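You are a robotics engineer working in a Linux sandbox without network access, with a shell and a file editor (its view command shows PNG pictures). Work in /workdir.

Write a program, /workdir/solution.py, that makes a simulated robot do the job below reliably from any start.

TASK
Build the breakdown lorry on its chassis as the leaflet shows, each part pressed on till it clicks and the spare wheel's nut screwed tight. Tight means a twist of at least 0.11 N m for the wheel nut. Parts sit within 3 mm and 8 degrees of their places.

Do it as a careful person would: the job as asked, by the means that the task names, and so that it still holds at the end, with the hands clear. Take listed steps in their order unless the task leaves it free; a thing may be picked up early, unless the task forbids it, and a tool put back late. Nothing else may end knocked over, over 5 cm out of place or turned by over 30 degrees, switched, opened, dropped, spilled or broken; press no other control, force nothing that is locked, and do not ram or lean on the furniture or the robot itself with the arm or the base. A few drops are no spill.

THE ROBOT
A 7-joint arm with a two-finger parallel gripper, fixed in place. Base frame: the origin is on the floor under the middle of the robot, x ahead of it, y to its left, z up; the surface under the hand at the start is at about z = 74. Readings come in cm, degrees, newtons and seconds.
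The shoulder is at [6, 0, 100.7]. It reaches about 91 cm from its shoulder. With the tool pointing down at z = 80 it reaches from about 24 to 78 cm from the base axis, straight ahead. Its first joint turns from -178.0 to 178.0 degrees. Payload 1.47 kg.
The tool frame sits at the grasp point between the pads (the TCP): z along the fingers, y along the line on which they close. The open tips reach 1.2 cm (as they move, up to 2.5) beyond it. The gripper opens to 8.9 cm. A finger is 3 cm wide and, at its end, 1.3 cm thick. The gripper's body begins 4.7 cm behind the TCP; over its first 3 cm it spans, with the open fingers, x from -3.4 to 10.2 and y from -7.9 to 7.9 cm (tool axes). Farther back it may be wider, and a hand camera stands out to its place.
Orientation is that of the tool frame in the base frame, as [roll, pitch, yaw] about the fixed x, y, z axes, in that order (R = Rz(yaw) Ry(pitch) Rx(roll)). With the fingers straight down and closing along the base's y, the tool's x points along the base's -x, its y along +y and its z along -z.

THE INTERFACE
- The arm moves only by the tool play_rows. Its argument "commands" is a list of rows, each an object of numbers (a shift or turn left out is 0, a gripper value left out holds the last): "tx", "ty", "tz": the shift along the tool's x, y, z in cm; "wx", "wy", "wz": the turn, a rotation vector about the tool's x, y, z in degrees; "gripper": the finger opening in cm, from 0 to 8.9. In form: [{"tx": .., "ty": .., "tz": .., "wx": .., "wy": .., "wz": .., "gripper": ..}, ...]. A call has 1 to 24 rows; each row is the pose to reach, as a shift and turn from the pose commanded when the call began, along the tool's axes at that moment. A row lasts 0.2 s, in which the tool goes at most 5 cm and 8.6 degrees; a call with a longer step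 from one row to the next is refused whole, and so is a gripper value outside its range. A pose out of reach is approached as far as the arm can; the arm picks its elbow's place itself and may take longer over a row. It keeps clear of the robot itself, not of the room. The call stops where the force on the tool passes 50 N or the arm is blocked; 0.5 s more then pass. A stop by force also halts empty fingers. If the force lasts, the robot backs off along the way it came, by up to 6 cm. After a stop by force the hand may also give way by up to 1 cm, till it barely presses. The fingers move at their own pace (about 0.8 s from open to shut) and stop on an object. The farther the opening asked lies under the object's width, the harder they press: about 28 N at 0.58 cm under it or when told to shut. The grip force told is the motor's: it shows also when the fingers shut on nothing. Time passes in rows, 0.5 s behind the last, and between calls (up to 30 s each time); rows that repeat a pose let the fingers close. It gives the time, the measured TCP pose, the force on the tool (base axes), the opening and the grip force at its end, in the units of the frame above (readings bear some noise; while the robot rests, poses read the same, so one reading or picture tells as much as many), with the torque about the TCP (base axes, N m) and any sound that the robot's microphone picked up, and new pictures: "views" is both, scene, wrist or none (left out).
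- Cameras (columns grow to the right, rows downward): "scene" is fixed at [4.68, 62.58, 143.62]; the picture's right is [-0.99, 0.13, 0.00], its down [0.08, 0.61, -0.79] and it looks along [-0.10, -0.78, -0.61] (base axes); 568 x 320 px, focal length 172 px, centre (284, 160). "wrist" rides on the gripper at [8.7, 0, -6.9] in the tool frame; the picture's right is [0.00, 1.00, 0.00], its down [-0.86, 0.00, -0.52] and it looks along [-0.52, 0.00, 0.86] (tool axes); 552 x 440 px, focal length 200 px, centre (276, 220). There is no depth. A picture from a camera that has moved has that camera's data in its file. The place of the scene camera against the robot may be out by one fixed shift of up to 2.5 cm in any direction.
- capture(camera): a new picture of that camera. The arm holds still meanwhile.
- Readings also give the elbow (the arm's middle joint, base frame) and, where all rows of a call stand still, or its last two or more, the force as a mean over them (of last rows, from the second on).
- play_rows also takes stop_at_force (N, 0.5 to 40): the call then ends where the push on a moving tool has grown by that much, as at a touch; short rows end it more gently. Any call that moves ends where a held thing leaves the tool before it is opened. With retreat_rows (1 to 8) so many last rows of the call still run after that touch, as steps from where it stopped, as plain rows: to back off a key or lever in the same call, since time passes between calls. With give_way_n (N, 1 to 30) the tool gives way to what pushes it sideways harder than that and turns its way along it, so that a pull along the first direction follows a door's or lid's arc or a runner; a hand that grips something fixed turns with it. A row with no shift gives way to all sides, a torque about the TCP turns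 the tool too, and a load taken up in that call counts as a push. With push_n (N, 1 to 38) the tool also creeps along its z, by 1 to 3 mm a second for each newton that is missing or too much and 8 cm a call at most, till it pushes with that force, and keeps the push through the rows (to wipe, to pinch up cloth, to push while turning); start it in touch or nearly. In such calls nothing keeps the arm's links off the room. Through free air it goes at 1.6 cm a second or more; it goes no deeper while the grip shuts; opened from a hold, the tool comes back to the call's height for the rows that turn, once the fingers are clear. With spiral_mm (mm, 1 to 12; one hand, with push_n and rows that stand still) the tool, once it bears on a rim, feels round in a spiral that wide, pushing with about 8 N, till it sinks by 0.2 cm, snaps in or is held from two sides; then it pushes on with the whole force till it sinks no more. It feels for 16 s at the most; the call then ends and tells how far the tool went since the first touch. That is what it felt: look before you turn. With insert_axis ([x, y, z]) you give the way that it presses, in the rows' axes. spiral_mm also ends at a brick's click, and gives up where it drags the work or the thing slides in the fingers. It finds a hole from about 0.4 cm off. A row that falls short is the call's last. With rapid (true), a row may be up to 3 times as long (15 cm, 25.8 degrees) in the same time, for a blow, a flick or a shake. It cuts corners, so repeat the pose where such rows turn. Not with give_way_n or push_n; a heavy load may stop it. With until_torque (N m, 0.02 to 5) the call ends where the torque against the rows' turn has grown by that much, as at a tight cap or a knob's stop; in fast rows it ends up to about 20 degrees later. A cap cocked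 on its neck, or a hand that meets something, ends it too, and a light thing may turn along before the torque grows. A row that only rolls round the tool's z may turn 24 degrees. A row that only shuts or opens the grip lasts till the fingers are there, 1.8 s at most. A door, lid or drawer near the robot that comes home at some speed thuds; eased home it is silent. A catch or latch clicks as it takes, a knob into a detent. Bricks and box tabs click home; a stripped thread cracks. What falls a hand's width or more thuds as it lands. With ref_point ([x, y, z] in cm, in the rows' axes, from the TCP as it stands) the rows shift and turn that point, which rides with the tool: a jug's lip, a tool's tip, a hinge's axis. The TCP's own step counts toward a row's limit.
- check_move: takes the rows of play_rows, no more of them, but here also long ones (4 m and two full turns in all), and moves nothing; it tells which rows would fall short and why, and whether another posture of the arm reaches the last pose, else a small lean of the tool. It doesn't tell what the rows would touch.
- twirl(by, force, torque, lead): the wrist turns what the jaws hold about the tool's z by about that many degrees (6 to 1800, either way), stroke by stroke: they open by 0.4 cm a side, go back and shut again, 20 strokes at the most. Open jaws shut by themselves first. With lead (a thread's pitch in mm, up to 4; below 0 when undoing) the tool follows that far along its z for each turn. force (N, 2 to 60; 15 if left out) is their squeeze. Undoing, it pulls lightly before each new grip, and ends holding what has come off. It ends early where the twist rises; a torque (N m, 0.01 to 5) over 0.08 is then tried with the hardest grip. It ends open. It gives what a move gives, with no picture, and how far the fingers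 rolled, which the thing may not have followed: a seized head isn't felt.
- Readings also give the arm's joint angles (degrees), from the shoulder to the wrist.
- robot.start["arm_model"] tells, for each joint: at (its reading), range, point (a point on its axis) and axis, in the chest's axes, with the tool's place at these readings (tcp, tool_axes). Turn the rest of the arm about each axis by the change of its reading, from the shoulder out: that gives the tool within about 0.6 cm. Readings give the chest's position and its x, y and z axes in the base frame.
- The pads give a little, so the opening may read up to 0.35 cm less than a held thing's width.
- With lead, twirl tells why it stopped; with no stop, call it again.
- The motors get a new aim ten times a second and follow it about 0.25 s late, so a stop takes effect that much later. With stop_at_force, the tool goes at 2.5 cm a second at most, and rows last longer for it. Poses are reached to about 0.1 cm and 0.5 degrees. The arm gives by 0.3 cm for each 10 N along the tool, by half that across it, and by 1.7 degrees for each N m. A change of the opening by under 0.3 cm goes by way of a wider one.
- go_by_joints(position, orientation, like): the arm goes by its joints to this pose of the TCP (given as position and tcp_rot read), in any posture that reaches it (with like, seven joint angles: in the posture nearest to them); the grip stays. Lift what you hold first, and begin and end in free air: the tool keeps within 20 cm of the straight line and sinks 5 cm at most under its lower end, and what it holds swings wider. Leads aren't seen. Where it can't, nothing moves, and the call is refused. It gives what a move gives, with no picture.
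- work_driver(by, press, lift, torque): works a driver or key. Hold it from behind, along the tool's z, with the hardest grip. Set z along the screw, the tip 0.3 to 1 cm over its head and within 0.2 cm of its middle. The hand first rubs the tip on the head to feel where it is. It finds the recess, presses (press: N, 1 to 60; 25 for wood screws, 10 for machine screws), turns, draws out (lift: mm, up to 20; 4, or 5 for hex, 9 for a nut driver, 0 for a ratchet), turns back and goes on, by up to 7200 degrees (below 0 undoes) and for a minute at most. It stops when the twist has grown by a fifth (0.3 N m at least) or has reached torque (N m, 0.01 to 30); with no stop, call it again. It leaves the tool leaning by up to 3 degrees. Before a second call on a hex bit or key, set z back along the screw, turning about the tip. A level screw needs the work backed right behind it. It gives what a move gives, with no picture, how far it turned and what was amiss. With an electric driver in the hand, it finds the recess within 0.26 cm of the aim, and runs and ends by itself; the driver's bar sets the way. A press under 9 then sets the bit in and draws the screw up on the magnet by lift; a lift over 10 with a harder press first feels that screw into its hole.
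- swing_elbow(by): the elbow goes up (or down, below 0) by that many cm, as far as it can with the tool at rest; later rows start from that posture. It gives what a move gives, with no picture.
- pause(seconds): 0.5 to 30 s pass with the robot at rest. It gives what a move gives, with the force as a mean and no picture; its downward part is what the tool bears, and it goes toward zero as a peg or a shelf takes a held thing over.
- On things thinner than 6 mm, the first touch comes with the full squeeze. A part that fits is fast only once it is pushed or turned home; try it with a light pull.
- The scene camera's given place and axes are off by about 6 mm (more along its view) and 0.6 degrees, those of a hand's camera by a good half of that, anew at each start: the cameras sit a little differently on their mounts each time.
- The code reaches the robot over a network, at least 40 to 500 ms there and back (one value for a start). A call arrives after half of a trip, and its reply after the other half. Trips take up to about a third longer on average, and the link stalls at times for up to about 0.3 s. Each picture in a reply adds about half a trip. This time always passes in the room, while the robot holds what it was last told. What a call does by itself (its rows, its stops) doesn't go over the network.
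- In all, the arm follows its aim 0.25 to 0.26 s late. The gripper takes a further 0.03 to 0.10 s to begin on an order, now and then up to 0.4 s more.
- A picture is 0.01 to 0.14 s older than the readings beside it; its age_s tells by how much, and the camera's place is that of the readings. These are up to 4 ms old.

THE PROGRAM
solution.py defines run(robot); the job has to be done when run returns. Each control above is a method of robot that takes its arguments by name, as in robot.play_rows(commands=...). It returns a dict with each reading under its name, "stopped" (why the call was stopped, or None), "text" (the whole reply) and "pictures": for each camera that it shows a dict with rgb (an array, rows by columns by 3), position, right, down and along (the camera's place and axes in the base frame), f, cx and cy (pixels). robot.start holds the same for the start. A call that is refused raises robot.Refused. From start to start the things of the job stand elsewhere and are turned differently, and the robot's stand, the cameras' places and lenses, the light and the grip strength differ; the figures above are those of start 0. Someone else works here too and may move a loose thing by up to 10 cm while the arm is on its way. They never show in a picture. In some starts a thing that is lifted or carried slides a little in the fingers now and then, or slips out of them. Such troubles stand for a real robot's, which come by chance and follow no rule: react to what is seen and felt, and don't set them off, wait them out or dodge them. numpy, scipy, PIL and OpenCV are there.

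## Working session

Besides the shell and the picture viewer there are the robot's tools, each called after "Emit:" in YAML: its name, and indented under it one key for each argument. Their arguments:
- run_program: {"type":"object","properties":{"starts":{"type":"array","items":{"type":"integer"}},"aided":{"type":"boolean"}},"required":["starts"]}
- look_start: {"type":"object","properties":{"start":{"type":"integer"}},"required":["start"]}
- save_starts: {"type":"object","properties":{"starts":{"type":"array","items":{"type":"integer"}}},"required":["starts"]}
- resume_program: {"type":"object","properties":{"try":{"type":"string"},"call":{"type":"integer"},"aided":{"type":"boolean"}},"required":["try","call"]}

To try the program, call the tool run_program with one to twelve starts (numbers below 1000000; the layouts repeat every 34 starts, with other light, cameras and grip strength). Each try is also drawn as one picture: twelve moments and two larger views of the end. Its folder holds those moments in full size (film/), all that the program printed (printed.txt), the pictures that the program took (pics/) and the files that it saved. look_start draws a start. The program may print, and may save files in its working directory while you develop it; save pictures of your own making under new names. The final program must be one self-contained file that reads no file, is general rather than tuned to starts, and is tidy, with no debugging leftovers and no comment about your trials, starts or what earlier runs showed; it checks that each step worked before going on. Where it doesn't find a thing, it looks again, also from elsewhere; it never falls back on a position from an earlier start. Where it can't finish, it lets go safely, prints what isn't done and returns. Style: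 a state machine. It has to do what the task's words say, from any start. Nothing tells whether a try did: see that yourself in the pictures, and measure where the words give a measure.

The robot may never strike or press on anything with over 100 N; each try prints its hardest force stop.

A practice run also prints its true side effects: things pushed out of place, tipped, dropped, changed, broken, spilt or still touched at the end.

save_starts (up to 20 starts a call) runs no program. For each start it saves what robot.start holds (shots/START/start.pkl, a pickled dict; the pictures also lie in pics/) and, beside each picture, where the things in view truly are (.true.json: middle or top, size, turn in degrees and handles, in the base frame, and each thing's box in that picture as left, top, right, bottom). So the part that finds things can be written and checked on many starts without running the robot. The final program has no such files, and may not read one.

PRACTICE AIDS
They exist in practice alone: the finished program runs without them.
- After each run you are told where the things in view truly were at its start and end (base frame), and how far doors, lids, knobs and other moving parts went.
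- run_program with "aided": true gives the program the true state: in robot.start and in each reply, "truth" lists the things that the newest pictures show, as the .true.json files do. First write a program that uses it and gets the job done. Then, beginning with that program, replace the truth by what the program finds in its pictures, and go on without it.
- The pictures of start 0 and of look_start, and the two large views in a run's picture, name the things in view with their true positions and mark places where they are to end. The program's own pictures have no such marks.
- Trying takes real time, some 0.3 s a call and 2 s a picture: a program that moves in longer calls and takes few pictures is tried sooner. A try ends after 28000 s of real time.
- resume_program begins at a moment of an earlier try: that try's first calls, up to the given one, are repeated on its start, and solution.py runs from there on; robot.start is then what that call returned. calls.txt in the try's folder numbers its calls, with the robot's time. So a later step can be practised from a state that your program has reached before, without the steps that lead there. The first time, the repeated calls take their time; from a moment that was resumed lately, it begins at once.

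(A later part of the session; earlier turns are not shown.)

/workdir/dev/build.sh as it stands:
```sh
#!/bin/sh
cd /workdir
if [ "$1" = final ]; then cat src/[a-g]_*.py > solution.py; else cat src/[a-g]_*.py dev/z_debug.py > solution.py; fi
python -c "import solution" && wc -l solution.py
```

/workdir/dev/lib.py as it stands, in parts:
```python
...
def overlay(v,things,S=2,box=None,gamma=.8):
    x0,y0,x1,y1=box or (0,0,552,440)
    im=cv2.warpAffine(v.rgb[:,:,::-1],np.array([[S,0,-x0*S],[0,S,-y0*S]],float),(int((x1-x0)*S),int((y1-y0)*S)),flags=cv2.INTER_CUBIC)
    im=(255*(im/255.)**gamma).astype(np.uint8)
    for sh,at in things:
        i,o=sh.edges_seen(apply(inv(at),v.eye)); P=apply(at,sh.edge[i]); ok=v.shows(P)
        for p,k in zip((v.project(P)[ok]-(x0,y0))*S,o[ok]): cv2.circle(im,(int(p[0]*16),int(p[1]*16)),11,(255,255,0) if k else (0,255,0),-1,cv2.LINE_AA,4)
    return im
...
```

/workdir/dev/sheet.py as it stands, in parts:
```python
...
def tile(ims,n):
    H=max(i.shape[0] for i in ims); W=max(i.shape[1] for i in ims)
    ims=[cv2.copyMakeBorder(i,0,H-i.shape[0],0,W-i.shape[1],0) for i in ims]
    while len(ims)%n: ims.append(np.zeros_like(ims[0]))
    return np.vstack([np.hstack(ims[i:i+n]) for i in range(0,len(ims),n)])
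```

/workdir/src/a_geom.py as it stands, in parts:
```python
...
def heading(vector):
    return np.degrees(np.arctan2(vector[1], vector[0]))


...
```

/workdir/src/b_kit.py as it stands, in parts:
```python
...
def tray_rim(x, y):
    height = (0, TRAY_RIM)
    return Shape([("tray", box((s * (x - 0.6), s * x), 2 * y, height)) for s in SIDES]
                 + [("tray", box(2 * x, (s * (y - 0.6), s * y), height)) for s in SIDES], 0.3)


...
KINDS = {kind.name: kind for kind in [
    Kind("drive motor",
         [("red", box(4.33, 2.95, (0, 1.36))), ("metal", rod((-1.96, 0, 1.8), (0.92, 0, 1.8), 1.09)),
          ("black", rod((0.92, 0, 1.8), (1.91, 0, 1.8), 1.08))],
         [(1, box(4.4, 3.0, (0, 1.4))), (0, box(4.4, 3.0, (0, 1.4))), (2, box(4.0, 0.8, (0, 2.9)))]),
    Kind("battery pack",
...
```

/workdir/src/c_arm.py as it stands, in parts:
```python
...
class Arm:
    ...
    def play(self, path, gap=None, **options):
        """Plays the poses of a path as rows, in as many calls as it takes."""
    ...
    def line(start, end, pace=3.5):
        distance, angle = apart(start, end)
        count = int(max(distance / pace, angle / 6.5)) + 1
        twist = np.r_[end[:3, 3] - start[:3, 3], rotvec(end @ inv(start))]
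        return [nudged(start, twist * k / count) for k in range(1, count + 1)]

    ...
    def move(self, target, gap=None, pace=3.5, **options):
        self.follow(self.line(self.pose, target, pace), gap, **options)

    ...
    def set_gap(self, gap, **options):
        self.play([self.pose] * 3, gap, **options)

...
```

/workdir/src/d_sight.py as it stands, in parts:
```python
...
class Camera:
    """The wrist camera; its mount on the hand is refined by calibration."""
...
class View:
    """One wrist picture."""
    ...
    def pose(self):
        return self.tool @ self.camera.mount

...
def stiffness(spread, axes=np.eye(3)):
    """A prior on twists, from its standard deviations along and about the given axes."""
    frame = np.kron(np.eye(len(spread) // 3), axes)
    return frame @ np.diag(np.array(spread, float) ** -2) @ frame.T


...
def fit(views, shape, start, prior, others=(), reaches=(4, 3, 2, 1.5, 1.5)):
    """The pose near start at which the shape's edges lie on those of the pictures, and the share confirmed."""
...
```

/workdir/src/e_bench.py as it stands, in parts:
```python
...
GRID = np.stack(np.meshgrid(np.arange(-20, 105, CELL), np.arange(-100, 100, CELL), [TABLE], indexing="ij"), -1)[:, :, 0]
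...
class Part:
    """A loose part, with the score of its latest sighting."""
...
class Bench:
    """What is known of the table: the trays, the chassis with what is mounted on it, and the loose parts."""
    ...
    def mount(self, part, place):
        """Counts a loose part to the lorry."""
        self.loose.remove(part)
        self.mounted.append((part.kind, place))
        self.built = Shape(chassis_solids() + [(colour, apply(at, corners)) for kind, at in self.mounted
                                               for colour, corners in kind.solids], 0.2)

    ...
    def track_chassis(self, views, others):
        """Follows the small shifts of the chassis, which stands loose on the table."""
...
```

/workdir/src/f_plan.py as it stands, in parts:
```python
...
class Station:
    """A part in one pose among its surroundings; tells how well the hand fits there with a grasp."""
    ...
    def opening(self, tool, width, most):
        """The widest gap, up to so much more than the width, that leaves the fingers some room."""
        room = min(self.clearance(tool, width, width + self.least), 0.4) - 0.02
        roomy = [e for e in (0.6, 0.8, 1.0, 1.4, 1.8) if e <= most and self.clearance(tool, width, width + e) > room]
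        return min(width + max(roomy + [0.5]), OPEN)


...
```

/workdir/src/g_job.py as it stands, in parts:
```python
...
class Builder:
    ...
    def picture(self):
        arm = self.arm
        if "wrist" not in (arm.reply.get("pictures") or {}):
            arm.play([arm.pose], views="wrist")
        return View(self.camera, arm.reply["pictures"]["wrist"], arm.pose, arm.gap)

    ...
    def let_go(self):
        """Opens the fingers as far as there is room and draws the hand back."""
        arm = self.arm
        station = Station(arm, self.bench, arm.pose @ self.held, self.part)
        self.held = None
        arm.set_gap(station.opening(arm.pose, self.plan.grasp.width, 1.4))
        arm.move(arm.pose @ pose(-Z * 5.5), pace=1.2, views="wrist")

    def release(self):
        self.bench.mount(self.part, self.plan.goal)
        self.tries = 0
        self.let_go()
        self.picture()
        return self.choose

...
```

```bash
cd /workdir && python - <<'E'
def sub(f,a,b):
    s=open(f).read(); assert s.count(a)==1,(f,a); open(f,'w').write(s.replace(a,b))
sub('src/g_job.py','''        station = Station(arm, self.bench, arm.pose @ self.held, self.part)
        self.held = None
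        arm.set_gap(station.opening(arm.pose, self.plan.grasp.width, 1.4))
        arm.move(arm.pose @ pose(-Z * 5.5), pace=1.2, views="wrist")

    def release(self):
        self.bench.mount(self.part, self.plan.goal)
        self.tries = 0
        self.let_go()
        self.picture()
''','''        station = Station(arm, self.bench, arm.pose @ self.held, self.part)
        self.held = None
        arm.set_gap(station.opening(arm.pose, self.plan.grasp.width, 1.4))
        arm.play(arm.line(arm.pose, arm.pose @ pose(-Z * 5.5), 1.2), views="wrist")

    def release(self):
        self.let_go()
        self.bench.mount(self.part, self.plan.goal)
        self.tries = 0
        self.picture()
''')
E
dev/build.sh
cat >> dev/lib.py <<'E'
import zlib
def load(run): return pickle.load(open(f'/workdir/runs/{run}/views.pkl','rb'))
def scene(d):
    cam=Camera(); cam.mount=d['mount']
    v=View(cam,dict(rgb=cv2.imdecode(d['jpg'],1),f=d['f'],cx=276,cy=220),d['tool'],d['gap'])
    B=Bench(); B.chassis=d['chassis']; B.trays=[(tray_rim(*h[:2]),a) for h,a in d['trays']]
    if d.get('table'): B.table=np.unpackbits(np.frombuffer(zlib.decompress(d['table']),np.uint8))[:GRID[...,0].size].reshape(GRID.shape[:2])>0
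    B.mounted=[(KINDS[n],p) for n,p in d['mounted'][:-1]]
    for n,p in d['mounted'][-1:]: B.loose=[Part(KINDS[n],p)]; B.mount(B.loose[0],p)
    B.loose=[Part(KINDS[n],a,s) for n,a,s in d['loose']]
    return v,B
E
cat > /tmp/a.py <<'E'
import sys; sys.path.insert(0,'/workdir/dev')
from lib import *
L=load('010_start17'); ims=[]
for d in L:
    if d['state']!='align': continue
    t0=time.time(); v,B=scene(d); t1=time.time(); k=KINDS[d['part'][0]]; h=(k.shape,v.tool@d['held']); c0=B.chassis
    ok=B.track_chassis([v],[h]); t2=time.time()
    sh=fit([v],B.built,B.chassis,stiffness((.01,.01,.001,.001,.001,.01)),[h],(1.5,))[1]
    T=[t for t in d['truth'] if 'chassis' in t['name']]
    print(k.name,ok,B.chassis[:2,3],'%.2f'%heading(B.chassis[:,0]),'%.2f'%sh,T and (T[0]['centre'],T[0]['yaw']),'%.1f %.1f'%(t1-t0,t2-t1))
    ims.append(overlay(v,[(B.built,B.chassis)][:0]+[h],1.3,(126,60,426,360)))
cv2.imwrite('/tmp/o.png',tile(ims,4) if 0 else np.vstack([np.hstack((ims+[ims[0]*0]*3)[i:i+4]) for i in range(0,12,4)]))
E
OPENBLAS_NUM_THREADS=1 python /tmp/a.py
```

```text
1775 solution.py
battery pack True [57.02  3.  ] -90.09 0.74 ([57.0, 3.0, 78.9], -90.0) 0.4 0.1
drive motor True [56.99  2.99] -90.11 0.72 ([57.0, 3.0, 78.9], -90.0) 0.5 0.1
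dashboard True [56.98  3.  ] -90.09 0.74 ([57.0, 3.0, 78.9], -90.0) 0.5 0.1
seat True [56.97  3.  ] -89.89 0.74 ([57.0, 3.0, 78.9], -90.0) 0.6 0.1
seat True [56.96  3.  ] -89.92 0.75 ([57.0, 3.0, 78.9], -90.0) 0.7 0.2
cab True [56.99  3.  ] -89.92 0.74 ([57.0, 3.0, 78.9], -90.0) 0.6 0.2
bumper True [56.98  3.  ] -89.71 0.67 ([57.0, 3.0, 78.9], -90.0) 1.1 0.3
bonnet True [56.99  2.99] -89.99 0.69 ([57.0, 3.0, 78.9], -90.0) 1.5 0.2
spare wheel True [56.95  3.  ] -89.85 0.81 ([57.0, 3.0, 78.9], -90.0) 0.9 0.3
wheel nut True [56.96  2.99] -89.97 0.73 ([57.0, 3.0, 78.9], -90.0) 1.5 0.4
```

View /tmp/o.png

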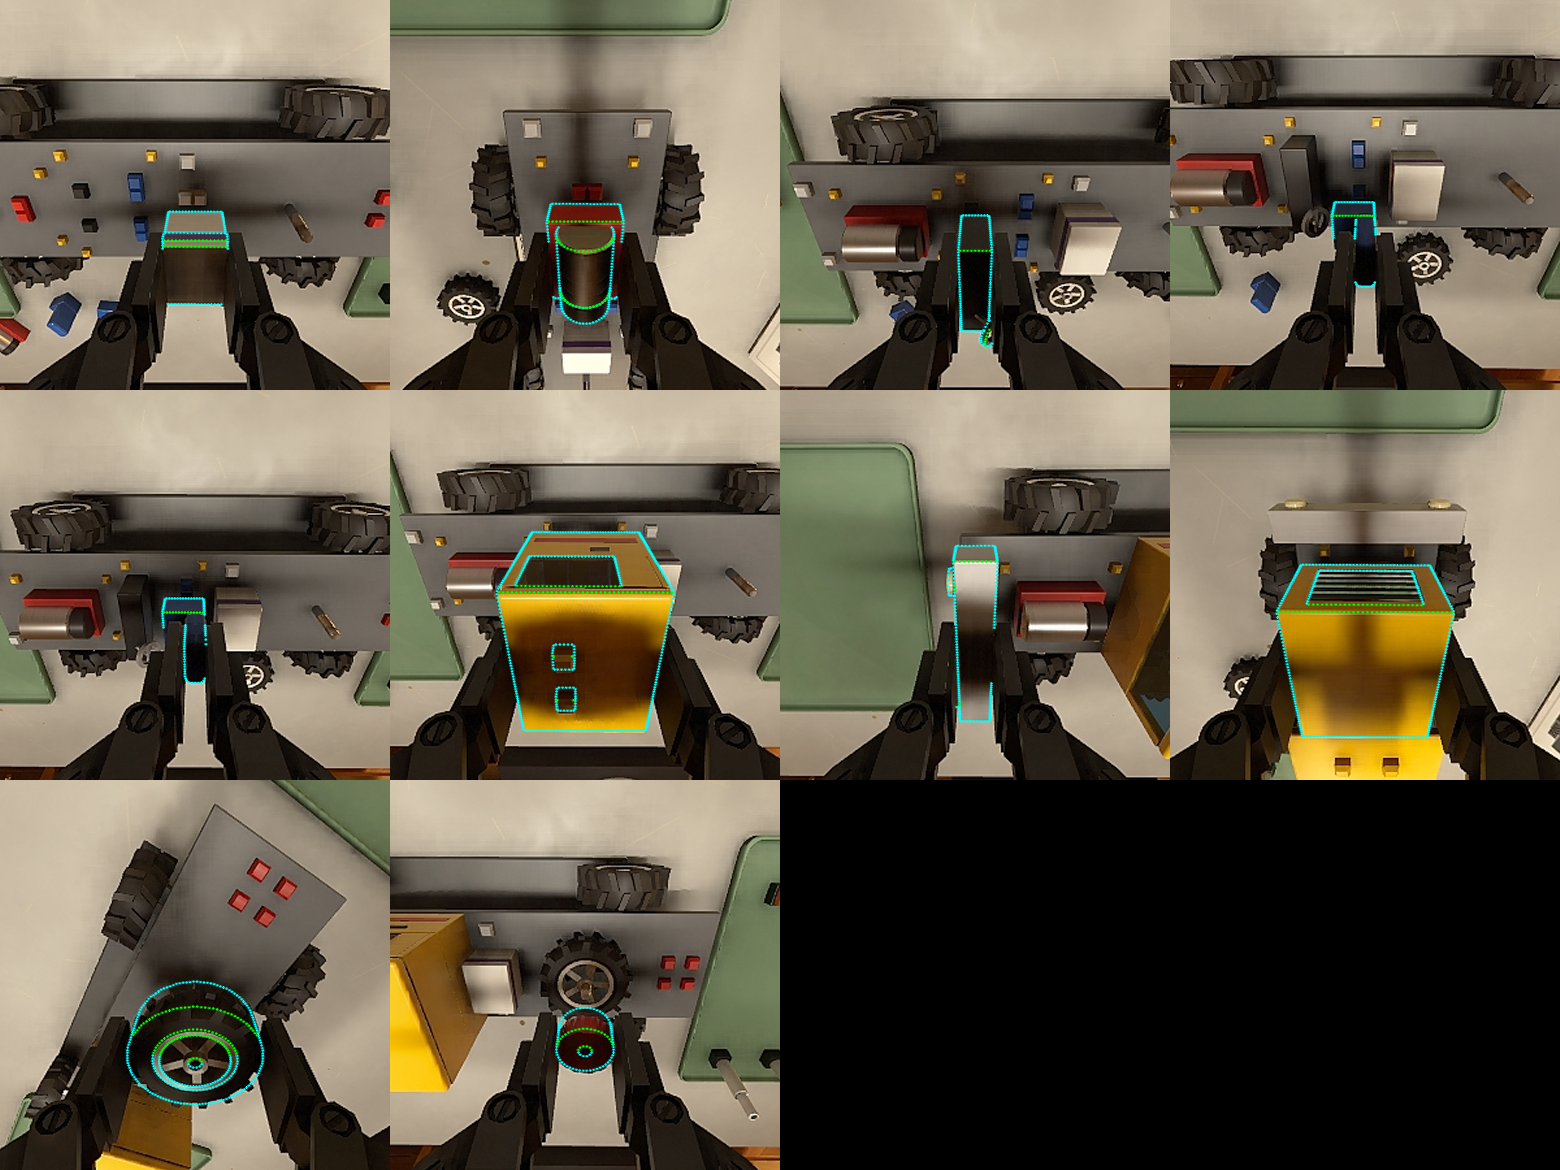

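Emit:
run_program:
  starts: [14,0,12,19,22,25]
  aided: true

```text
start 14: the program ran to its end; ended at 517 s after 198 calls; force stops 0; side effects: none; picture: runs/011_start14/film.png
truly, at the start (base frame, cm): spare wheel middle [35.9, -31.0, 75.0], turned -138.0 degrees; drive motor middle [55.0, 41.8, 75.8], turned -87.0 degrees; lorry bonnet middle [61.3, 40.5, 76.3], turned -90.0 degrees; front bumper middle [35.0, 17.1, 74.8], turned -7.0 degrees; dashboard middle [34.0, 42.0, 75.9], turned 52.0 degrees; lorry seat middle [43.0, 16.0, 76.0], turned 117.0 degrees; lorry seat middle [28.6, 27.7, 76.0], turned 146.0 degrees; lorry cab middle [43.6, 5.4, 77.7], turned 149.0 degrees; battery pack middle [38.7, -6.9, 75.3], turned 64.0 degrees; exhaust stack middle [43.0, -19.5, 78.3], turned -89.0 degrees; exhaust stack middle [43.0, -25.5, 78.3], turned -90.0 degrees; crane post middle [32.6, -22.7, 76.3], turned 38.0 degrees; crane jib middle [63.3, -37.9, 78.3], turned -2.0 degrees; light bar middle [32.6, -11.8, 74.9], turned 44.0 degrees; wheel nut middle [61.2, -46.7, 74.7], turned -37.0 degrees; lorry chassis middle [57.0, 3.0, 78.9], turned -90.0 degrees
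truly, at the end (base frame, cm): spare wheel middle [35.9, -31.0, 75.0], turned -138.0 degrees; drive motor middle [57.0, 13.0, 82.1], turned -90.0 degrees; lorry bonnet middle [61.3, 40.5, 76.3], turned -90.0 degrees; front bumper middle [35.0, 17.1, 74.8], turned -7.0 degrees; dashboard middle [57.0, 7.7, 82.5], turned -90.0 degrees; lorry seat middle [55.6, 4.9, 82.6], turned -90.0 degrees; lorry seat middle [58.5, 4.9, 82.6], turned -90.0 degrees; lorry cab middle [48.0, 4.8, 77.6], turned -180.0 degrees; battery pack middle [57.0, 1.7, 81.9], turned 90.0 degrees; exhaust stack middle [43.0, -19.5, 78.3], turned -89.0 degrees; exhaust stack middle [43.0, -25.5, 78.3], turned -90.0 degrees; crane post middle [32.6, -22.7, 76.3], turned 38.0 degrees; crane jib middle [63.3, -37.9, 78.3], turned -2.0 degrees; light bar middle [32.6, -11.8, 74.9], turned 44.0 degrees; wheel nut middle [61.2, -46.7, 74.7], turned -37.0 degrees; lorry chassis middle [57.0, 3.0, 78.9], turned -90.0 degrees
press: stopped in row 3: the force on the tool changed by as much as was asked; the commanded pose now lies on the row's line, as far along as the tool got
press: stopped in row 3: the force on the tool changed by as much as was asked; the commanded pose now lies on the row's line, as far along as the tool got
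press: stopped in row 2: the force on the tool changed by as much as was asked; the commanded pose now lies on the row's line, as far along as the tool got
press: stopped in row 3: the force on the tool changed by as much as was asked; the commanded pose now lies on the row's line, as far along as the tool got
Giving up: the cab could not be mounted.
mounted 5 pics 69 real 744s waiting 599s

start 0: the program ran to its end; ended at 1133 s after 358 calls; force stops 0; side effects: none; picture: runs/011_start0/film.png
truly, at the start (base frame, cm): spare wheel middle [47.9, -8.3, 75.0], turned 97.0 degrees; drive motor middle [60.0, 31.8, 75.8], turned -87.0 degrees; lorry bonnet middle [49.4, 16.1, 76.3], turned -110.0 degrees; front bumper middle [40.8, 28.4, 74.8], turned -170.0 degrees; dashboard middle [51.1, 6.6, 75.9], turned -113.0 degrees; lorry seat middle [52.8, 44.5, 76.0], turned -98.0 degrees; lorry seat middle [38.6, -5.5, 76.0], turned 1.0 degrees; lorry cab middle [63.6, 17.8, 78.1], turned -88.0 degrees; battery pack middle [40.5, 8.5, 75.3], turned 19.0 degrees; exhaust stack middle [48.0, -29.5, 78.3], turned -89.0 degrees; exhaust stack middle [48.0, -35.5, 78.3], turned -90.0 degrees; crane post middle [64.4, -56.3, 76.3], turned 176.0 degrees; crane jib middle [37.1, -35.9, 77.9], turned 113.0 degrees; light bar middle [38.2, -43.8, 74.9], turned -157.0 degrees; wheel nut middle [37.7, -10.6, 74.7], turned 63.0 degrees; crane parts tray middle [57.0, -38.0, 74.6], turned -90.0 degrees
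truly, at the end (base frame, cm): spare wheel middle [61.9, -14.1, 81.6], turned 119.0 degrees; lorry bonnet middle [61.9, 3.0, 82.5], turned 90.0 degrees; front bumper middle [61.9, 7.7, 81.4], turned -90.0 degrees; lorry cab middle [61.9, -3.7, 84.3], turned -90.0 degrees; battery pack middle [61.9, -8.3, 81.9], turned 90.0 degrees; exhaust stack middle [58.9, -8.0, 84.5], turned -180.0 degrees; exhaust stack middle [64.9, -8.0, 84.5], turned -178.0 degrees; crane post middle [61.9, -20.3, 82.9], turned 90.0 degrees; crane jib middle [61.9, -21.6, 88.5], turned -90.0 degrees; light bar middle [61.9, -2.9, 88.4], turned -90.0 degrees; wheel nut middle [61.9, -14.1, 83.4], turned 106.0 degrees; lorry chassis middle [61.9, -7.0, 78.9], turned -90.0 degrees; lorry leaflet middle [92.8, -3.4, 87.3], turned -90.0 degrees; crane parts tray middle [57.0, -38.0, 74.6], turned -90.0 degrees; cab parts tray middle [57.0, 24.0, 74.6], turned -90.0 degrees
mounted 15 pics 113 real 1480s waiting 1270s

start 12: the program ran to its end; ended at 733 s after 265 calls; force stops 0; side effects: none; picture: runs/011_start12/film.png
truly, at the start (base frame, cm): spare wheel middle [40.7, -23.6, 75.0], turned 159.0 degrees; drive motor middle [50.6, 26.9, 75.8], turned 105.0 degrees; lorry bonnet middle [66.3, 40.5, 76.3], turned -90.0 degrees; front bumper middle [35.5, 42.7, 74.8], turned -69.0 degrees; dashboard middle [31.1, 26.8, 75.9], turned -172.0 degrees; lorry seat middle [46.3, 10.2, 76.0], turned 98.0 degrees; lorry seat middle [49.8, -4.8, 76.0], turned -130.0 degrees; lorry cab middle [63.6, 27.8, 78.1], turned -88.0 degrees; battery pack middle [37.7, 9.5, 75.3], turned -84.0 degrees; exhaust stack middle [48.0, -19.5, 78.3], turned -89.0 degrees; exhaust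 stack middle [48.0, -25.5, 78.3], turned -90.0 degrees; crane post middle [35.9, -31.2, 76.3], turned -98.0 degrees; crane jib middle [62.9, -45.6, 77.9], turned 77.0 degrees; light bar middle [45.5, -12.4, 74.8], turned -72.0 degrees; wheel nut middle [46.1, -44.3, 74.7], turned 97.0 degrees; lorry chassis middle [62.0, 3.0, 78.9], turned -90.0 degrees
truly, at the end (base frame, cm): 
press: stopped in row 3: the force on the tool changed by as much as was asked; the commanded pose now lies on the row's line, as far along as the tool got
press: stopped in row 4: the force on the tool changed by as much as was asked; the commanded pose now lies on the row's line, as far along as the tool got
press: stopped in row 3: the force on the tool changed by as much as was asked; the commanded pose now lies on the row's line, as far along as the tool got
press: stopped in row 3: the force on the tool changed by as much as was asked; the commanded pose now lies on the row's line, as far along as the tool got
Giving up: the bonnet could not be mounted.
mounted 7 pics 90 real 958s waiting 810s

start 19: the program ran to its end; ended at 554 s after 192 calls; force stops 0; side effects: none; picture: runs/011_start19/film.png
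truly, at the start (base frame, cm): spare wheel middle [49.5, -3.4, 75.0], turned -1.0 degrees; drive motor middle [60.0, 46.8, 75.8], turned -87.0 degrees; lorry bonnet middle [66.3, 45.5, 76.3], turned -90.0 degrees; front bumper middle [38.2, 25.3, 74.8], turned -121.0 degrees; dashboard middle [41.8, 42.9, 74.8], turned 175.0 degrees; lorry seat middle [62.2, 60.3, 76.0], turned -93.0 degrees; lorry seat middle [51.1, 34.4, 76.4], turned 88.0 degrees; lorry cab middle [63.6, 32.8, 78.1], turned -88.0 degrees; battery pack middle [38.3, 39.9, 75.3], turned 2.0 degrees; exhaust stack middle [48.0, -14.5, 78.3], turned -89.0 degrees; exhaust stack middle [48.0, -20.5, 78.3], turned -90.0 degrees; crane post middle [42.0, -2.7, 76.3], turned 100.0 degrees; crane jib middle [34.9, -29.6, 77.9], turned 163.0 degrees; light bar middle [66.0, -16.2, 75.3], turned 0.0 degrees; wheel nut middle [41.2, -24.3, 74.7], turned 87.0 degrees; lorry chassis middle [62.0, 8.0, 78.9], turned -90.0 degrees
truly, at the end (base frame, cm): spare wheel middle [49.5, -3.4, 75.0], turned -1.0 degrees; drive motor middle [62.0, 18.0, 82.1], turned -90.0 degrees; lorry bonnet middle [66.3, 45.5, 76.3], turned -90.0 degrees; front bumper middle [54.5, 36.8, 79.0], turned 30.0 degrees; dashboard middle [62.0, 12.7, 82.5], turned -90.0 degrees; lorry seat middle [60.5, 9.9, 82.6], turned -90.0 degrees; lorry cab middle [62.0, 11.3, 84.3], turned -90.0 degrees; battery pack middle [62.0, 6.7, 81.9], turned 89.0 degrees; exhaust stack middle [48.0, -14.5, 78.3], turned -89.0 degrees; exhaust stack middle [48.0, -20.5, 78.3], turned -90.0 degrees; crane post middle [42.0, -2.7, 76.3], turned 100.0 degrees; crane jib middle [34.9, -29.6, 77.9], turned 163.0 degrees; light bar middle [66.0, -16.2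, 75.3], turned 0.0 degrees; wheel nut middle [41.2, -24.3, 74.7], turned 87.0 degrees; lorry chassis middle [62.0, 8.0, 78.9], turned -90.0 degrees; crane parts tray middle [57.0, -23.0, 74.6], turned -90.0 degrees
Giving up: the bumper could not be mounted.
mounted 6 pics 75 real 713s waiting 570s

start 22: the program ran to its end; ended at 693 s after 237 calls; force stops 0; side effects: bt bumper is still touched; picture: runs/011_start22/film.png
truly, at the start (base frame, cm): spare wheel middle [51.8, -17.0, 75.4], turned -87.0 degrees; drive motor middle [33.3, 43.9, 75.4], turned -99.0 degrees; lorry bonnet middle [61.3, 45.5, 76.3], turned -90.0 degrees; front bumper middle [40.2, 54.6, 74.8], turned 91.0 degrees; dashboard middle [31.1, 23.8, 75.9], turned -89.0 degrees; lorry seat middle [33.2, 30.8, 76.0], turned -117.0 degrees; lorry seat middle [39.9, -1.9, 76.0], turned 114.0 degrees; lorry cab middle [40.6, 8.2, 77.7], turned 77.0 degrees; battery pack middle [36.0, 16.8, 75.3], turned 10.0 degrees; exhaust stack middle [43.0, -14.5, 78.3], turned -89.0 degrees; exhaust stack middle [43.0, -20.5, 78.3], turned -90.0 degrees; crane post middle [34.2, -26.4, 76.3], turned -12.0 degrees; crane jib middle [57.8, -38.5, 77.9], turned 154.0 degrees; light bar middle [70.2, -31.7, 74.9], turned -27.0 degrees; wheel nut middle [32.6, -13.5, 74.7], turned -46.0 degrees; lorry chassis middle [57.0, 8.0, 78.9], turned -90.0 degrees
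truly, at the end (base frame, cm): spare wheel middle [51.8, -17.0, 75.4], turned -87.0 degrees; lorry bonnet middle [61.3, 45.5, 76.3], turned -90.0 degrees; front bumper middle [31.7, 54.9, 87.4], turned -102.0 degrees; lorry cab middle [57.0, 11.3, 84.3], turned -90.0 degrees; battery pack middle [57.0, 6.7, 81.9], turned -90.0 degrees; exhaust stack middle [43.0, -14.5, 78.3], turned -89.0 degrees; exhaust stack middle [43.0, -20.5, 78.3], turned -90.0 degrees; crane post middle [34.2, -26.4, 76.3], turned -12.0 degrees; crane jib middle [57.8, -38.5, 77.9], turned 154.0 degrees; light bar middle [70.2, -31.7, 74.9], turned -27.0 degrees; wheel nut middle [32.6, -13.5, 74.7], turned -46.0 degrees; cab parts tray middle [52.0, 39.0, 74.6], turned -90.0 degrees
carry: the arm fell short
carry: the arm fell short
carry: the arm fell short
carry: the arm fell short
carry: the arm fell short
carry: the arm fell short
carry: the arm fell short
carry: the arm fell short
Giving up: the arm is blocked.
mounted 6 pics 70 real 899s waiting 762s

start 25: the program ran to its end; ended at 1086 s after 331 calls; force stops 0; side effects: bt cab is still touched; picture: runs/011_start25/film.png
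truly, at the start (base frame, cm): spare wheel middle [40.8, -14.4, 75.0], turned -158.0 degrees; drive motor middle [42.1, 36.5, 75.8], turned -164.0 degrees; lorry bonnet middle [61.3, 35.5, 76.3], turned -90.0 degrees; front bumper middle [33.5, 32.9, 74.8], turned 144.0 degrees; dashboard middle [33.4, 19.4, 75.9], turned 140.0 degrees; lorry seat middle [42.7, 22.7, 76.4], turned -84.0 degrees; lorry seat middle [45.5, 2.2, 76.0], turned -128.0 degrees; lorry cab middle [58.6, 22.8, 78.1], turned -88.0 degrees; battery pack middle [46.2, 12.8, 75.3], turned 79.0 degrees; exhaust stack middle [43.0, -24.5, 78.3], turned -89.0 degrees; exhaust stack middle [43.0, -30.5, 78.3], turned -90.0 degrees; crane post middle [35.4, -36.7, 76.3], turned -138.0 degrees; crane jib middle [60.3, -38.9, 78.3], turned -88.0 degrees; light bar middle [61.0, -26.2, 75.3], turned 0.0 degrees; wheel nut middle [64.4, -49.3, 74.7], turned 33.0 degrees; lorry chassis middle [57.0, -2.0, 78.9], turned -90.0 degrees
truly, at the end (base frame, cm): spare wheel middle [56.9, -9.1, 81.6], turned 142.0 degrees; lorry bonnet middle [57.0, 8.0, 82.5], turned -90.0 degrees; front bumper middle [57.0, 12.7, 81.4], turned -91.0 degrees; lorry cab middle [57.0, 1.3, 84.3], turned -90.0 degrees; battery pack middle [57.0, -3.3, 81.9], turned 89.0 degrees; exhaust stack middle [43.0, -24.5, 78.3], turned -89.0 degrees; exhaust stack middle [43.0, -30.5, 78.3], turned -90.0 degrees; crane post middle [35.4, -36.7, 76.3], turned -138.0 degrees; crane jib middle [60.3, -38.9, 78.3], turned -88.0 degrees; light bar middle [61.0, -26.2, 75.3], turned 0.0 degrees; wheel nut middle [57.0, -9.1, 83.4], turned 124.0 degrees; lorry chassis middle [57.0, -2.0, 78.9], turned -90.0 degrees; cab parts tray middle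 [52.0, 29.0, 74.6], turned -90.0 degrees; lorry leaflet middle [88.2, -0.3, 87.3], turned -91.0 degrees; crane parts tray middle [52.0, -33.0, 74.6], turned -90.0 degrees
locate: stopped in row 17: the arm was blocked (hand on something outside); the commanded pose is now the measured one
locate: the arm fell short
Giving up: the arm is blocked.
mounted 10 pics 128 real 1336s waiting 1154s
```

```bash
cd /workdir; sed -i 's/stopped in row \([0-9]*\): the force on the tool changed by as much as was asked; the commanded pose now lies on the row.s line, as far along as the tool got/TOUCH\1/' runs/011_*/trace.txt; grep -v "choose>locate\|grip>\|snap\|prepare>approach final True" runs/011_start0/trace.txt | cut -c1-1100
```

```text
[14 48s] survey>choose [61.99 -7.01 80.57] -89.9 mount [-0.19  0.    0.24  0.12  0.37  0.11] missing []
[17 85s] locate>prepare  views 3 scores [0.76 0.7  0.61 0.61] up 1.00 est-true [-0.01 -0.06 -0.  ] 0.3 tilt 0
     held [-0.01 -0.01 -0.   -0.01  0.19  0.  ] 0.74
[26 105s] align>press chassis [-0.    0.   -0.04] est-true [-0.05  0.02 -0.01] -0.1 tilt 0
[31 114s] press>release off [ 0.03 -0.01  0.03] F [ 1.4  0.  -2.3]
[33 117s] release>choose est-true [-0.01 -0.01 -0.03] 0.1 tilt 0
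[37 129s] locate>prepare  views 2 scores [0.71 0.65 0.47 0.47] up 1.00 est-true [ 0.05 -0.06  0.  ] -0.2 tilt 0
     held [-0.14 -0.01  0.08 -0.    1.   -0.  ] 0.78
[45 150s] align>press chassis [ 0.02  0.02 -0.08] est-true [ 0.05  0.03 -0.02] -0.1 tilt 1
[50 159s] press>release off [ 0.06 -0.03  0.05] F [ 5.2 -0.6 -1.7]
[52 163s] release>choose est-true [ 0.    0.01 -0.03] 0.0 tilt 0
[54 170s] locate>prepare  views 2 scores [0.83 0.73 0.58 0.51] up 1.00 est-true [ 0.03 -0.07 -0.  ] -0.5 tilt 0
     held [ 0.03 -0.01  0.02 -0.    0.23 -0.  ] 0.66
[63 191s] align>press chassis [-0.01 -0.01  0.11] est-true [ 0.02  0.03 -0.07] 0.1 tilt 0
[67 199s] press>release off [-0.   -0.03 -0.01] F [ 0.9 -0.6  0.6]
[69 202s] release>choose est-true [-0.02  0.03 -0.03] 0.1 tilt 0
[71 209s] locate>prepare  views 2 scores [0.79 0.58 0.57 0.56] up 1.00 est-true [ 0.03 -0.05 -0.  ] 0.9 tilt 0
     held [-0.04 -0.   -0.01  0.   -0.    0.  ] 0.60
[80 230s] align>press chassis [0.01 0.02 0.1 ] est-true [ 0.01  0.05 -0.  ] -0.6 tilt 0
[85 238s] press>release off [-0.02 -0.02 -0.  ] F [-2.4  0.3  5. ]
[87 242s] release>choose est-true [ 0.06  0.01 -0.03] 0.2 tilt 0
[89 251s] locate>prepare  views 2 scores [0.82 0.63 0.61 0.58] up 1.00 est-true [-0.01 -0.06 -0.  ] 0.4 tilt 0
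     held [-0.01  0.01  0.03  0.   -0.11  0.  ] 0.67
[96 271s] align>press chassis [-0.03 -0.01  0.04] est-true [0.01 0.04 0.01] -0.4 tilt 0
[101 280s] press>release off [ 0.05 -0.04  0.03] F [-1.8 -0.9  5.2]
[103 283s] release>choose est-true [-0.01  0.01 -0.03] 0.3 tilt 0
[105 291s] locate>prepare  views 2 scores [0.82 0.73 0.54 0.53] up 1.00 est-true [ 0.02 -0.04 -0.  ] -0.4 tilt 0
     held [ 0.02 -0.03  0.08 -0.02  0.34 -0.01] 0.68
[114 310s] align>press chassis [ 0.01 -0.02 -0.03] est-true [ 0.06  0.04 -0.01] 0.3 tilt 0
[119 319s] press>release off [-0.02 -0.01  0.09] F [1.2 0.  3.4]
[121 324s] release>choose est-true [-0.04 -0.01 -0.03] 0.2 tilt 0
[127 351s] locate>prepare  views 4 scores [0.77 0.77 0.75 0.74] up 1.00 est-true [-0.02  0.02  0.  ] 0.6 tilt 0
     held [ 0.01 -0.01 -0.04 -0.   -0.15 -0.  ] 0.65
[133 368s] align>press chassis [0.04 0.01 0.23] est-true [ 0.02  0.   -0.01] -0.1 tilt 0
[138 377s] press>release off [ 0.04 -0.    0.03] F [-1.6 -0.8  1.1]
[140 380s] release>choose est-true [-0.    0.04 -0.03] 0.5 tilt 0
[146 406s] locate>prepare  views 4 scores [0.74 0.73 0.71 0.71] up -1.00 est-true [0.01 0.11 3.76] 0.3 tilt 0
[146 406s] prepare>approach final False w 5.8 q 0.00 lean 40 tip [-0.23  0.    1.  ]
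     held [-0.02 -0.02 -0.07  0.    0.27 -0.01] 0.68
[155 436s] align>set_down chassis [0. 0. 0.] mid-true [-0.    0.09  0.02] tilt 90
     ! 157 set_down TOUCH10 None [0.1, -0.3, 0.4] [56.22, 21.11, 79.5]  
[159 444s] set_down>choose 
[167 472s] locate>prepare  views 4 scores [0.68 0.68 0.66 0.66] up -0.00 mid-true [-0.06 -0.01  0.01] tilt 90
[167 472s] prepare>approach final False w 5.8 q 0.00 lean 20 tip [1.01 0.   2.27]
     held [-0.04 -0.01  0.15 -0.02  0.92  0.01] 0.84
[175 492s] align>set_down chassis [0. 0. 0.] est-true [0.02 0.47 0.67] 179.9 tilt 10
     ! 177 set_down TOUCH9 None [0.1, 0.6, 0.1] [56.23, 26.14, 78.57]  
[179 500s] set_down>choose 
[183 512s] locate>prepare  views 2 scores [0.71] up 1.00 est-true [0.   0.08 0.08] -179.8 tilt 0
     held [ 0.   -0.02  0.16 -0.01  0.73  0.  ] 0.53
[193 538s] align>press chassis [ 0.    0.17 -0.21] est-true [ 0.01 -0.08  0.23] -179.7 tilt 1
     ! 198 press TOUCH9 None [-1.1, -2.8, -0.5] [62.01, 2.99, 85.43]  
[198 547s] press>feel off [ 0.04 -0.17  0.59] F [-1.1 -2.8 -0.5]
[199 550s] feel>release off [-0.03 -0.16  0.22] F [-1.57 -2.23  6.74]
[201 553s] release>choose est-true [ 0.07  0.09 -0.03] -179.7 tilt 0
[203 564s] locate>prepare  views 2 scores [0.66] up 1.00 est-true [ 0.04  0.02 -0.  ] 0.0 tilt 0
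     held [ 0.09 -0.01 -0.02 -0.    1.3   0.  ] 0.41
[210 584s] align>press chassis [-0.1  -0.18  0.05] est-true [ 0.04 -0.08 -0.05] 0.0 tilt 0
[216 598s] press>release off [ 0.02 -0.    0.02] F [-0.9  0.   3.2]
[218 601s] release>choose est-true [-0.05 -0.02 -0.03] 0.0 tilt 0
[220 612s] locate>prepare  views 2 scores [0.75 0.57 0.57] up 1.00 est-true [-0.01 -0.01 -0.  ] 0.0 tilt 0
     held [-0.01 -0.01 -0.03 -0.    0.35  0.  ] 0.45
[229 631s] align>press chassis [0.03 0.04 0.  ] est-true [ 0.12 -0.02 -0.03] 0.0 tilt 0
     ! 234 press TOUCH10 None [-0.3, 0.4, 0.3] [62.02, -14.1, 86.19]  
[234 641s] press>screw off [ 0.03 -0.02  0.59] F [-0.3  0.4  0.3]
t: 703.4 | position: [61.93, -14.12, 86.0] | tcp_rot: [179.9, 0.7, 160.1] | ft_force: [0.6, -0.4, 0.1] | mean force: [0.03, -0.04, -0.12] | ft_torque: [0.0, -0.01, 0.0] | finger_gap: 3.9 | finger_force: 0.2 | joint angles: [20.8, 33.2, -41.9, 99.2, 26.0, 56.9, 169.1] | elbow: [25.41, 3.51, 123.13] | chest position: [-0.01, -0.0, 100.68] | chest axes: [[1.0, 0.0, 0.0], [0.0, 1.0, 0.0], [0.0, 0.0, 1.0]] | fingers rolled: 1100.0 | strokes: 7 {'stopped': None, 't': 703.4, 'position': [61.93, -14.12, 86.0], 'tcp_rot': [179.9, 0.7, 160.1], 'ft_force': [0.6, -0.4, 0.1], 'mean force': [0.03, -0.04, -0.12], 'ft_torque': [0.0, -0.01, 0.0], 'finger_gap': 3.9, 'finger_force': 0.2, 'joint angles': [20.8, 33.2, -41.9, 99.2, 26.0, 56.9, 169.1], 'elbow': [25.41, 3.51, 123.13], 'chest position': [-0.01, -0.0, 100.68], 'chest axes': [[1.0, 0.0, 0.0], [0.0, 1.0, 0.0], [0.0, 0.0, 1.0]], 'fingers rolled': 1100.0, 'strokes': 7} 0.39645010798339797
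t: 764.2 | position: [61.95, -14.11, 85.77] | tcp_rot: [-180.0, 0.4, 160.3] | ft_force: [0.2, -0.4, -0.2] | mean force: [0.28, -0.06, 0.11] | ft_torque: [0.01, 0.0, 0.01] | finger_gap: 3.9 | finger_force: 0.0 | joint angles: [17.9, 32.3, -38.3, 99.2, 23.4, 56.3, 170.6] | elbow: [25.16, 2.72, 123.26] | chest position: [-0.01, -0.0, 100.68] | chest axes: [[1.0, 0.0, 0.0], [0.0, 1.0, 0.0], [0.0, 0.0, 1.0]] | fingers rolled: 900.0 | strokes: 6 {'stopped': None, 't': 764.2, 'position': [61.95, -14.11, 85.77], 'tcp_rot': [-180.0, 0.4, 160.3], 'ft_force': [0.2, -0.4, -0.2], 'mean force': [0.28, -0.06, 0.11], 'ft_torque': [0.01, 0.0, 0.01], 'finger_gap': 3.9, 'finger_force': 0.0, 'joint angles': [17.9, 32.3, -38.3, 99.2, 23.4, 56.3, 170.6], 'elbow': [25.16, 2.72, 123.26], 'chest position': [-0.01, -0.0, 100.68], 'chest axes': [[1.0, 0.0, 0.0], [0.0, 1.0, 0.0], [0.0, 0.0, 1.0]], 'fingers rolled': 900.0, 'strokes': 6} 0.166450107983394
     ! 237 screw the twist at the wrist rose to the torque asked for None [0.7, 0.6, -0.6] [61.88, -14.11, 85.71]  
t: 788.3 | position: [61.88, -14.11, 85.71] | tcp_rot: [-179.0, 0.3, -124.7] | ft_force: [0.7, 0.6, -0.6] | mean force: [0.33, 0.0, 0.0] | ft_torque: [0.03, -0.01, 0.01] | finger_gap: 3.9 | finger_force: 0.2 | joint angles: [7.2, 28.3, -24.8, 100.7, 14.3, 53.1, 101.2] | elbow: [24.4, -0.04, 124.42] | chest position: [-0.01, -0.0, 100.68] | chest axes: [[1.0, 0.0, 0.0], [0.0, 1.0, 0.0], [0.0, 0.0, 1.0]] | fingers rolled: 135.0 | strokes: 3 | stopped: the twist at the wrist rose to the torque asked for {'stopped': 'the twist at the wrist rose to the torque asked for', 't': 788.3, 'position': [61.88, -14.11, 85.71], 'tcp_rot': [-179.0, 0.3, -124.7], 'ft_force': [0.7, 0.6, -0.6], 'mean force': [0.33, 0.0, 0.0], 'ft_torque': [0.03, -0.01, 0.01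], 'finger_gap': 3.9, 'finger_force': 0.2, 'joint angles': [7.2, 28.3, -24.8, 100.7, 14.3, 53.1, 101.2], 'elbow': [24.4, -0.04, 124.42], 'chest position': [-0.01, -0.0, 100.68], 'chest axes': [[1.0, 0.0, 0.0], [0.0, 1.0, 0.0], [0.0, 0.0, 1.0]], 'fingers rolled': 135.0, 'strokes': 3} 0.10645010798339172
[237 788s] screw>release off [-0.11 -0.03  0.11] F [0.33 0.   0.  ]
[239 792s] release>choose est-true [ 0.09  0.02 -0.03] 0.0 tilt 0
[241 802s] locate>prepare  views 2 scores [0.74 0.41 0.41 0.4 ] up 1.00 est-true [0.04 0.03 0.  ] 0.3 tilt 0
     held [-0.02 -0.02 -0.02 -0.   -0.09 -0.01] 0.66
[251 824s] align>press chassis [ 0.   -0.01 -0.07] est-true [ 0.11  0.02 -0.03] -0.5 tilt 0
[256 834s] press>release off [ 0.08 -0.01 -0.01] F [ 1.4 -0.1  2.5]
[258 837s] release>choose est-true [ 0.03  0.01 -0.03] 0.2 tilt 0
[260 846s] locate>prepare  views 2 scores [0.57 0.27] up 1.00 est-true [-0.02 -0.02 -0.  ] -1.8 tilt 0
     held [ 0.01 -0.02  0.03 -0.03  0.62  0.  ] 0.70
[270 869s] align>press chassis [ 0.02 -0.01 -0.02] est-true [ 0.02 -0.01  0.01] -1.9 tilt 1
[275 878s] press>release off [-0.04 -0.    0.02] F [-0.8  0.3  1.9]
[277 882s] release>choose est-true [ 0.08  0.01 -0.03] -1.8 tilt 0
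[279 897s] locate>prepare  views 2 scores [0.6 0.3] up 1.00 est-true [-0.02 -0.04 -0.  ] -0.6 tilt 0
     held [-0.02 -0.01  0.08 -0.01 -0.05 -0.  ] 0.71
[287 916s] align>press chassis [-0.04  0.02  0.05] est-true [ 0.06 -0.02  0.07] 0.2 tilt 0
[292 928s] press>release off [-0.    0.01  0.07] F [ 0.3 -0.6  0.3]
[294 932s] release>choose est-true [ 0.04  0.01 -0.03] 0.3 tilt 0
[300 964s] locate>prepare  views 4 scores [0.76 0.74 0.4  0.4 ] up 1.00 est-true [ 0.02  0.   -0.  ] 0.3 tilt 0
[300 964s] prepare>approach final False w 2.4 q 0.00 lean 30 tip [ 0.53 -0.    2.73]
     held [-0.02 -0.02  0.   -0.01  0.11 -0.01] 0.67
[309 995s] align>set_down chassis [0. 0. 0.] est-true [-0.01 -0.   -0.01] -0.1 tilt 0
     ! 311 set_down TOUCH9 None [-0.4, -0.6, -0.2] [55.2, -36.42, 79.25]  
[313 1003s] set_down>choose 
[321 1030s] locate>prepare  views 4 scores [0.73 0.72 0.39 0.38] up 1.00 est-true [ 0.06 -0.03 -0.03] -0.1 tilt 0
     held [ 0.03 -0.01 -0.   -0.    0.13 -0.  ] 0.62
[330 1052s] align>press chassis [ 0.01 -0.05 -0.26] est-true [0.03 0.06 0.03] 0.3 tilt 0
[335 1063s] press>release off [-0.02  0.05  0.  ] F [-0.1  0.8  1.6]
[337 1066s] release>choose est-true [ 0.04 -0.02 -0.03] -0.0 tilt 0
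[339 1084s] locate>prepare  views 2 scores [0.79 0.3 ] up 1.00 est-true [-0.04 -0.1  -0.  ] 0.2 tilt 0
     held [ 0.03 -0.02  0.04 -0.01  0.22  0.  ] 0.76
[349 1108s] align>press chassis [-0.04  0.01  0.13] est-true [-0.01 -0.02 -0.06] 0.0 tilt 0
[354 1118s] press>release off [ 0.01 -0.08  0.03] F [-1.5 -1.   3.4]
[356 1122s] release>choose est-true [ 0.03 -0.01 -0.03] 0.1 tilt 0
[356 1122s] choose>inspect ==== crane jib try 0
[358 1133s] inspect>None 
```

```bash
cd /workdir && f() { grep -v "choose>locate\|grip>\|snap\|prepare>approach final True\|release>\|^t: " runs/011_start$1/trace.txt | cut -c1-210; }; echo 14; f 14 | tail -42 | head -36; echo 12; f 12 | sed -n '/light/!p' | tail -42 | head -22
```

```text
14
     ! 138 carry stopped in row 12: the held thing left the tool; the commanded pose is now the measured one thud [-1.1, -0.8, 0.3] [48.54, 5.87, 93.36] LEFT 
[138 375s] carry RAISED Dropped()
[141 384s] dropped>choose -cab +cab[48.42  4.77 77.69]up1.0s0.62
[143 391s] locate>prepare  views 2 scores [0.63 0.55 0.42 0.41] up 1.00 mid-true [-0.6  -0.11 -0.11] tilt 78
     held [ 0.43  0.01 -0.02  0.    3.53 -0.  ] 0.34
[150 409s] align>press chassis [-0.02 -0.01 -0.03] mid-true [ 0.    0.39 -0.07] tilt 80
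     ! 151 press TOUCH3 None [-0.7, -0.7, -1.1] [57.05, 6.37, 90.94]  
[151 411s] press RAISED Blocked("TOUCH3")
[152 412s] recover>carry 
     held [ 0.44  0.01 -0.09  0.    3.27  0.01] 0.43
[153 414s] align>press chassis [-0.03  0.01 -0.06] mid-true [ 0.07  0.42 -0.19] tilt 80
     ! 154 press TOUCH3 None [0.0, -0.6, 0.4] [57.19, 6.41, 90.86]  
[154 415s] press RAISED Blocked("TOUCH3")
[155 417s] recover>put_back 
[155 417s] put_back>carry 
     held [ 0.17 -0.   -0.02 -0.01  1.85  0.01] 0.22
[157 423s] align>set_down chassis [0. 0. 0.] mid-true [-0.33  0.07 -0.31] tilt 79
[161 430s] set_down>choose 
[163 437s] locate>prepare  views 2 scores [0.65 0.57 0.44 0.44] up 1.00 mid-true [-0.69 -0.02 -0.17] tilt 78
     held [ 0.25 -0.01 -0.1  -0.    1.94 -0.01] 0.15
[170 456s] align>press chassis [ 0.03 -0.03  0.12] mid-true [ 0.1   0.56 -0.25] tilt 80
     ! 171 press TOUCH2 None [0.2, -0.6, 1.2] [57.11, 6.34, 90.9]  
[171 457s] press RAISED Blocked("TOUCH2")
[172 459s] recover>put_back 
[172 459s] put_back>carry 
     held [ 0.48 -0.01 -0.08 -0.02  3.47  0.  ] 0.38
[174 465s] align>set_down chassis [0. 0. 0.] mid-true [-0.54  0.02 -0.21] tilt 81
     ! 176 set_down TOUCH9 None [-0.2, -0.7, -0.4] [48.4, 4.93, 80.97]  
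[178 472s] set_down>choose 
[180 479s] locate>prepare  views 2 scores [0.65 0.57 0.47 0.44] up 1.00 mid-true [-0.66  0.01 -0.1 ] tilt 79
     held [ 0.18  0.01 -0.13  0.    1.47  0.  ] 0.21
[190 500s] align>press chassis [-0.02 -0.   -0.1 ] mid-true [ 0.08  0.44 -0.04] tilt 81
     ! 191 press TOUCH3 None [0.7, 0.4, -0.4] [57.18, 6.08, 90.82]  
[191 502s] press RAISED Blocked("TOUCH3")
[192 504s] recover>put_back 
[192 504s] put_back>carry 
12
[187 523s] prepare>approach final False w 7.0 q 0.00 lean 30 tip [0.   0.36 1.27]
[190 534s] approach>choose 
[196 556s] locate>prepare  views 4 scores [0.49 0.49 0.49 0.49] up 1.00 
     held [0.07 0.01 0.21 0.   0.35 0.  ] 0.37
[206 580s] align>press chassis [-0.01  0.02 -0.22] mid-true [ 0.03 -0.02 -0.57] tilt 180
     ! 207 press TOUCH3 None [-0.2, 0.8, -0.3] [61.97, 13.02, 87.23]  
[207 582s] press RAISED Blocked("TOUCH3")
[208 583s] recover>carry 
     held [ 0.03  0.01  0.21  0.   -0.58  0.  ] 0.35
[209 585s] align>press chassis [ 0.01 -0.01 -0.09] mid-true [ 0.05 -0.02 -0.56] tilt 180
     ! 210 press TOUCH4 None [0.1, -0.5, 0.5] [62.0, 13.01, 87.22]  
[210 587s] press RAISED Blocked("TOUCH4")
[211 589s] recover>put_back 
[211 589s] put_back>carry 
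     held [-0.35  0.   -0.16 -0.   -4.01 -0.  ] 0.58
[213 597s] align>set_down chassis [0. 0. 0.] mid-true [-0.02  0.09 -0.52] tilt 180
     ! 215 set_down TOUCH9 None [-1.0, 0.0, -0.4] [37.62, 53.16, 77.72]  
[217 605s] set_down>choose 
[223 626s] locate>prepare  views 4 scores [0.5  0.5  0.49 0.49] up 1.00 mid-true [-0.36  0.27 -0.58] tilt 180
     held [-0.03  0.    0.22  0.   -0.1   0.  ] 0.26
[233 650s] align>press chassis [ 0.   -0.    0.09] mid-true [-0.01 -0.11 -0.51] tilt 180
     ! 234 press TOUCH3 None [0.3, -1.2, -0.7] [62.03, 13.1, 87.24]  
```

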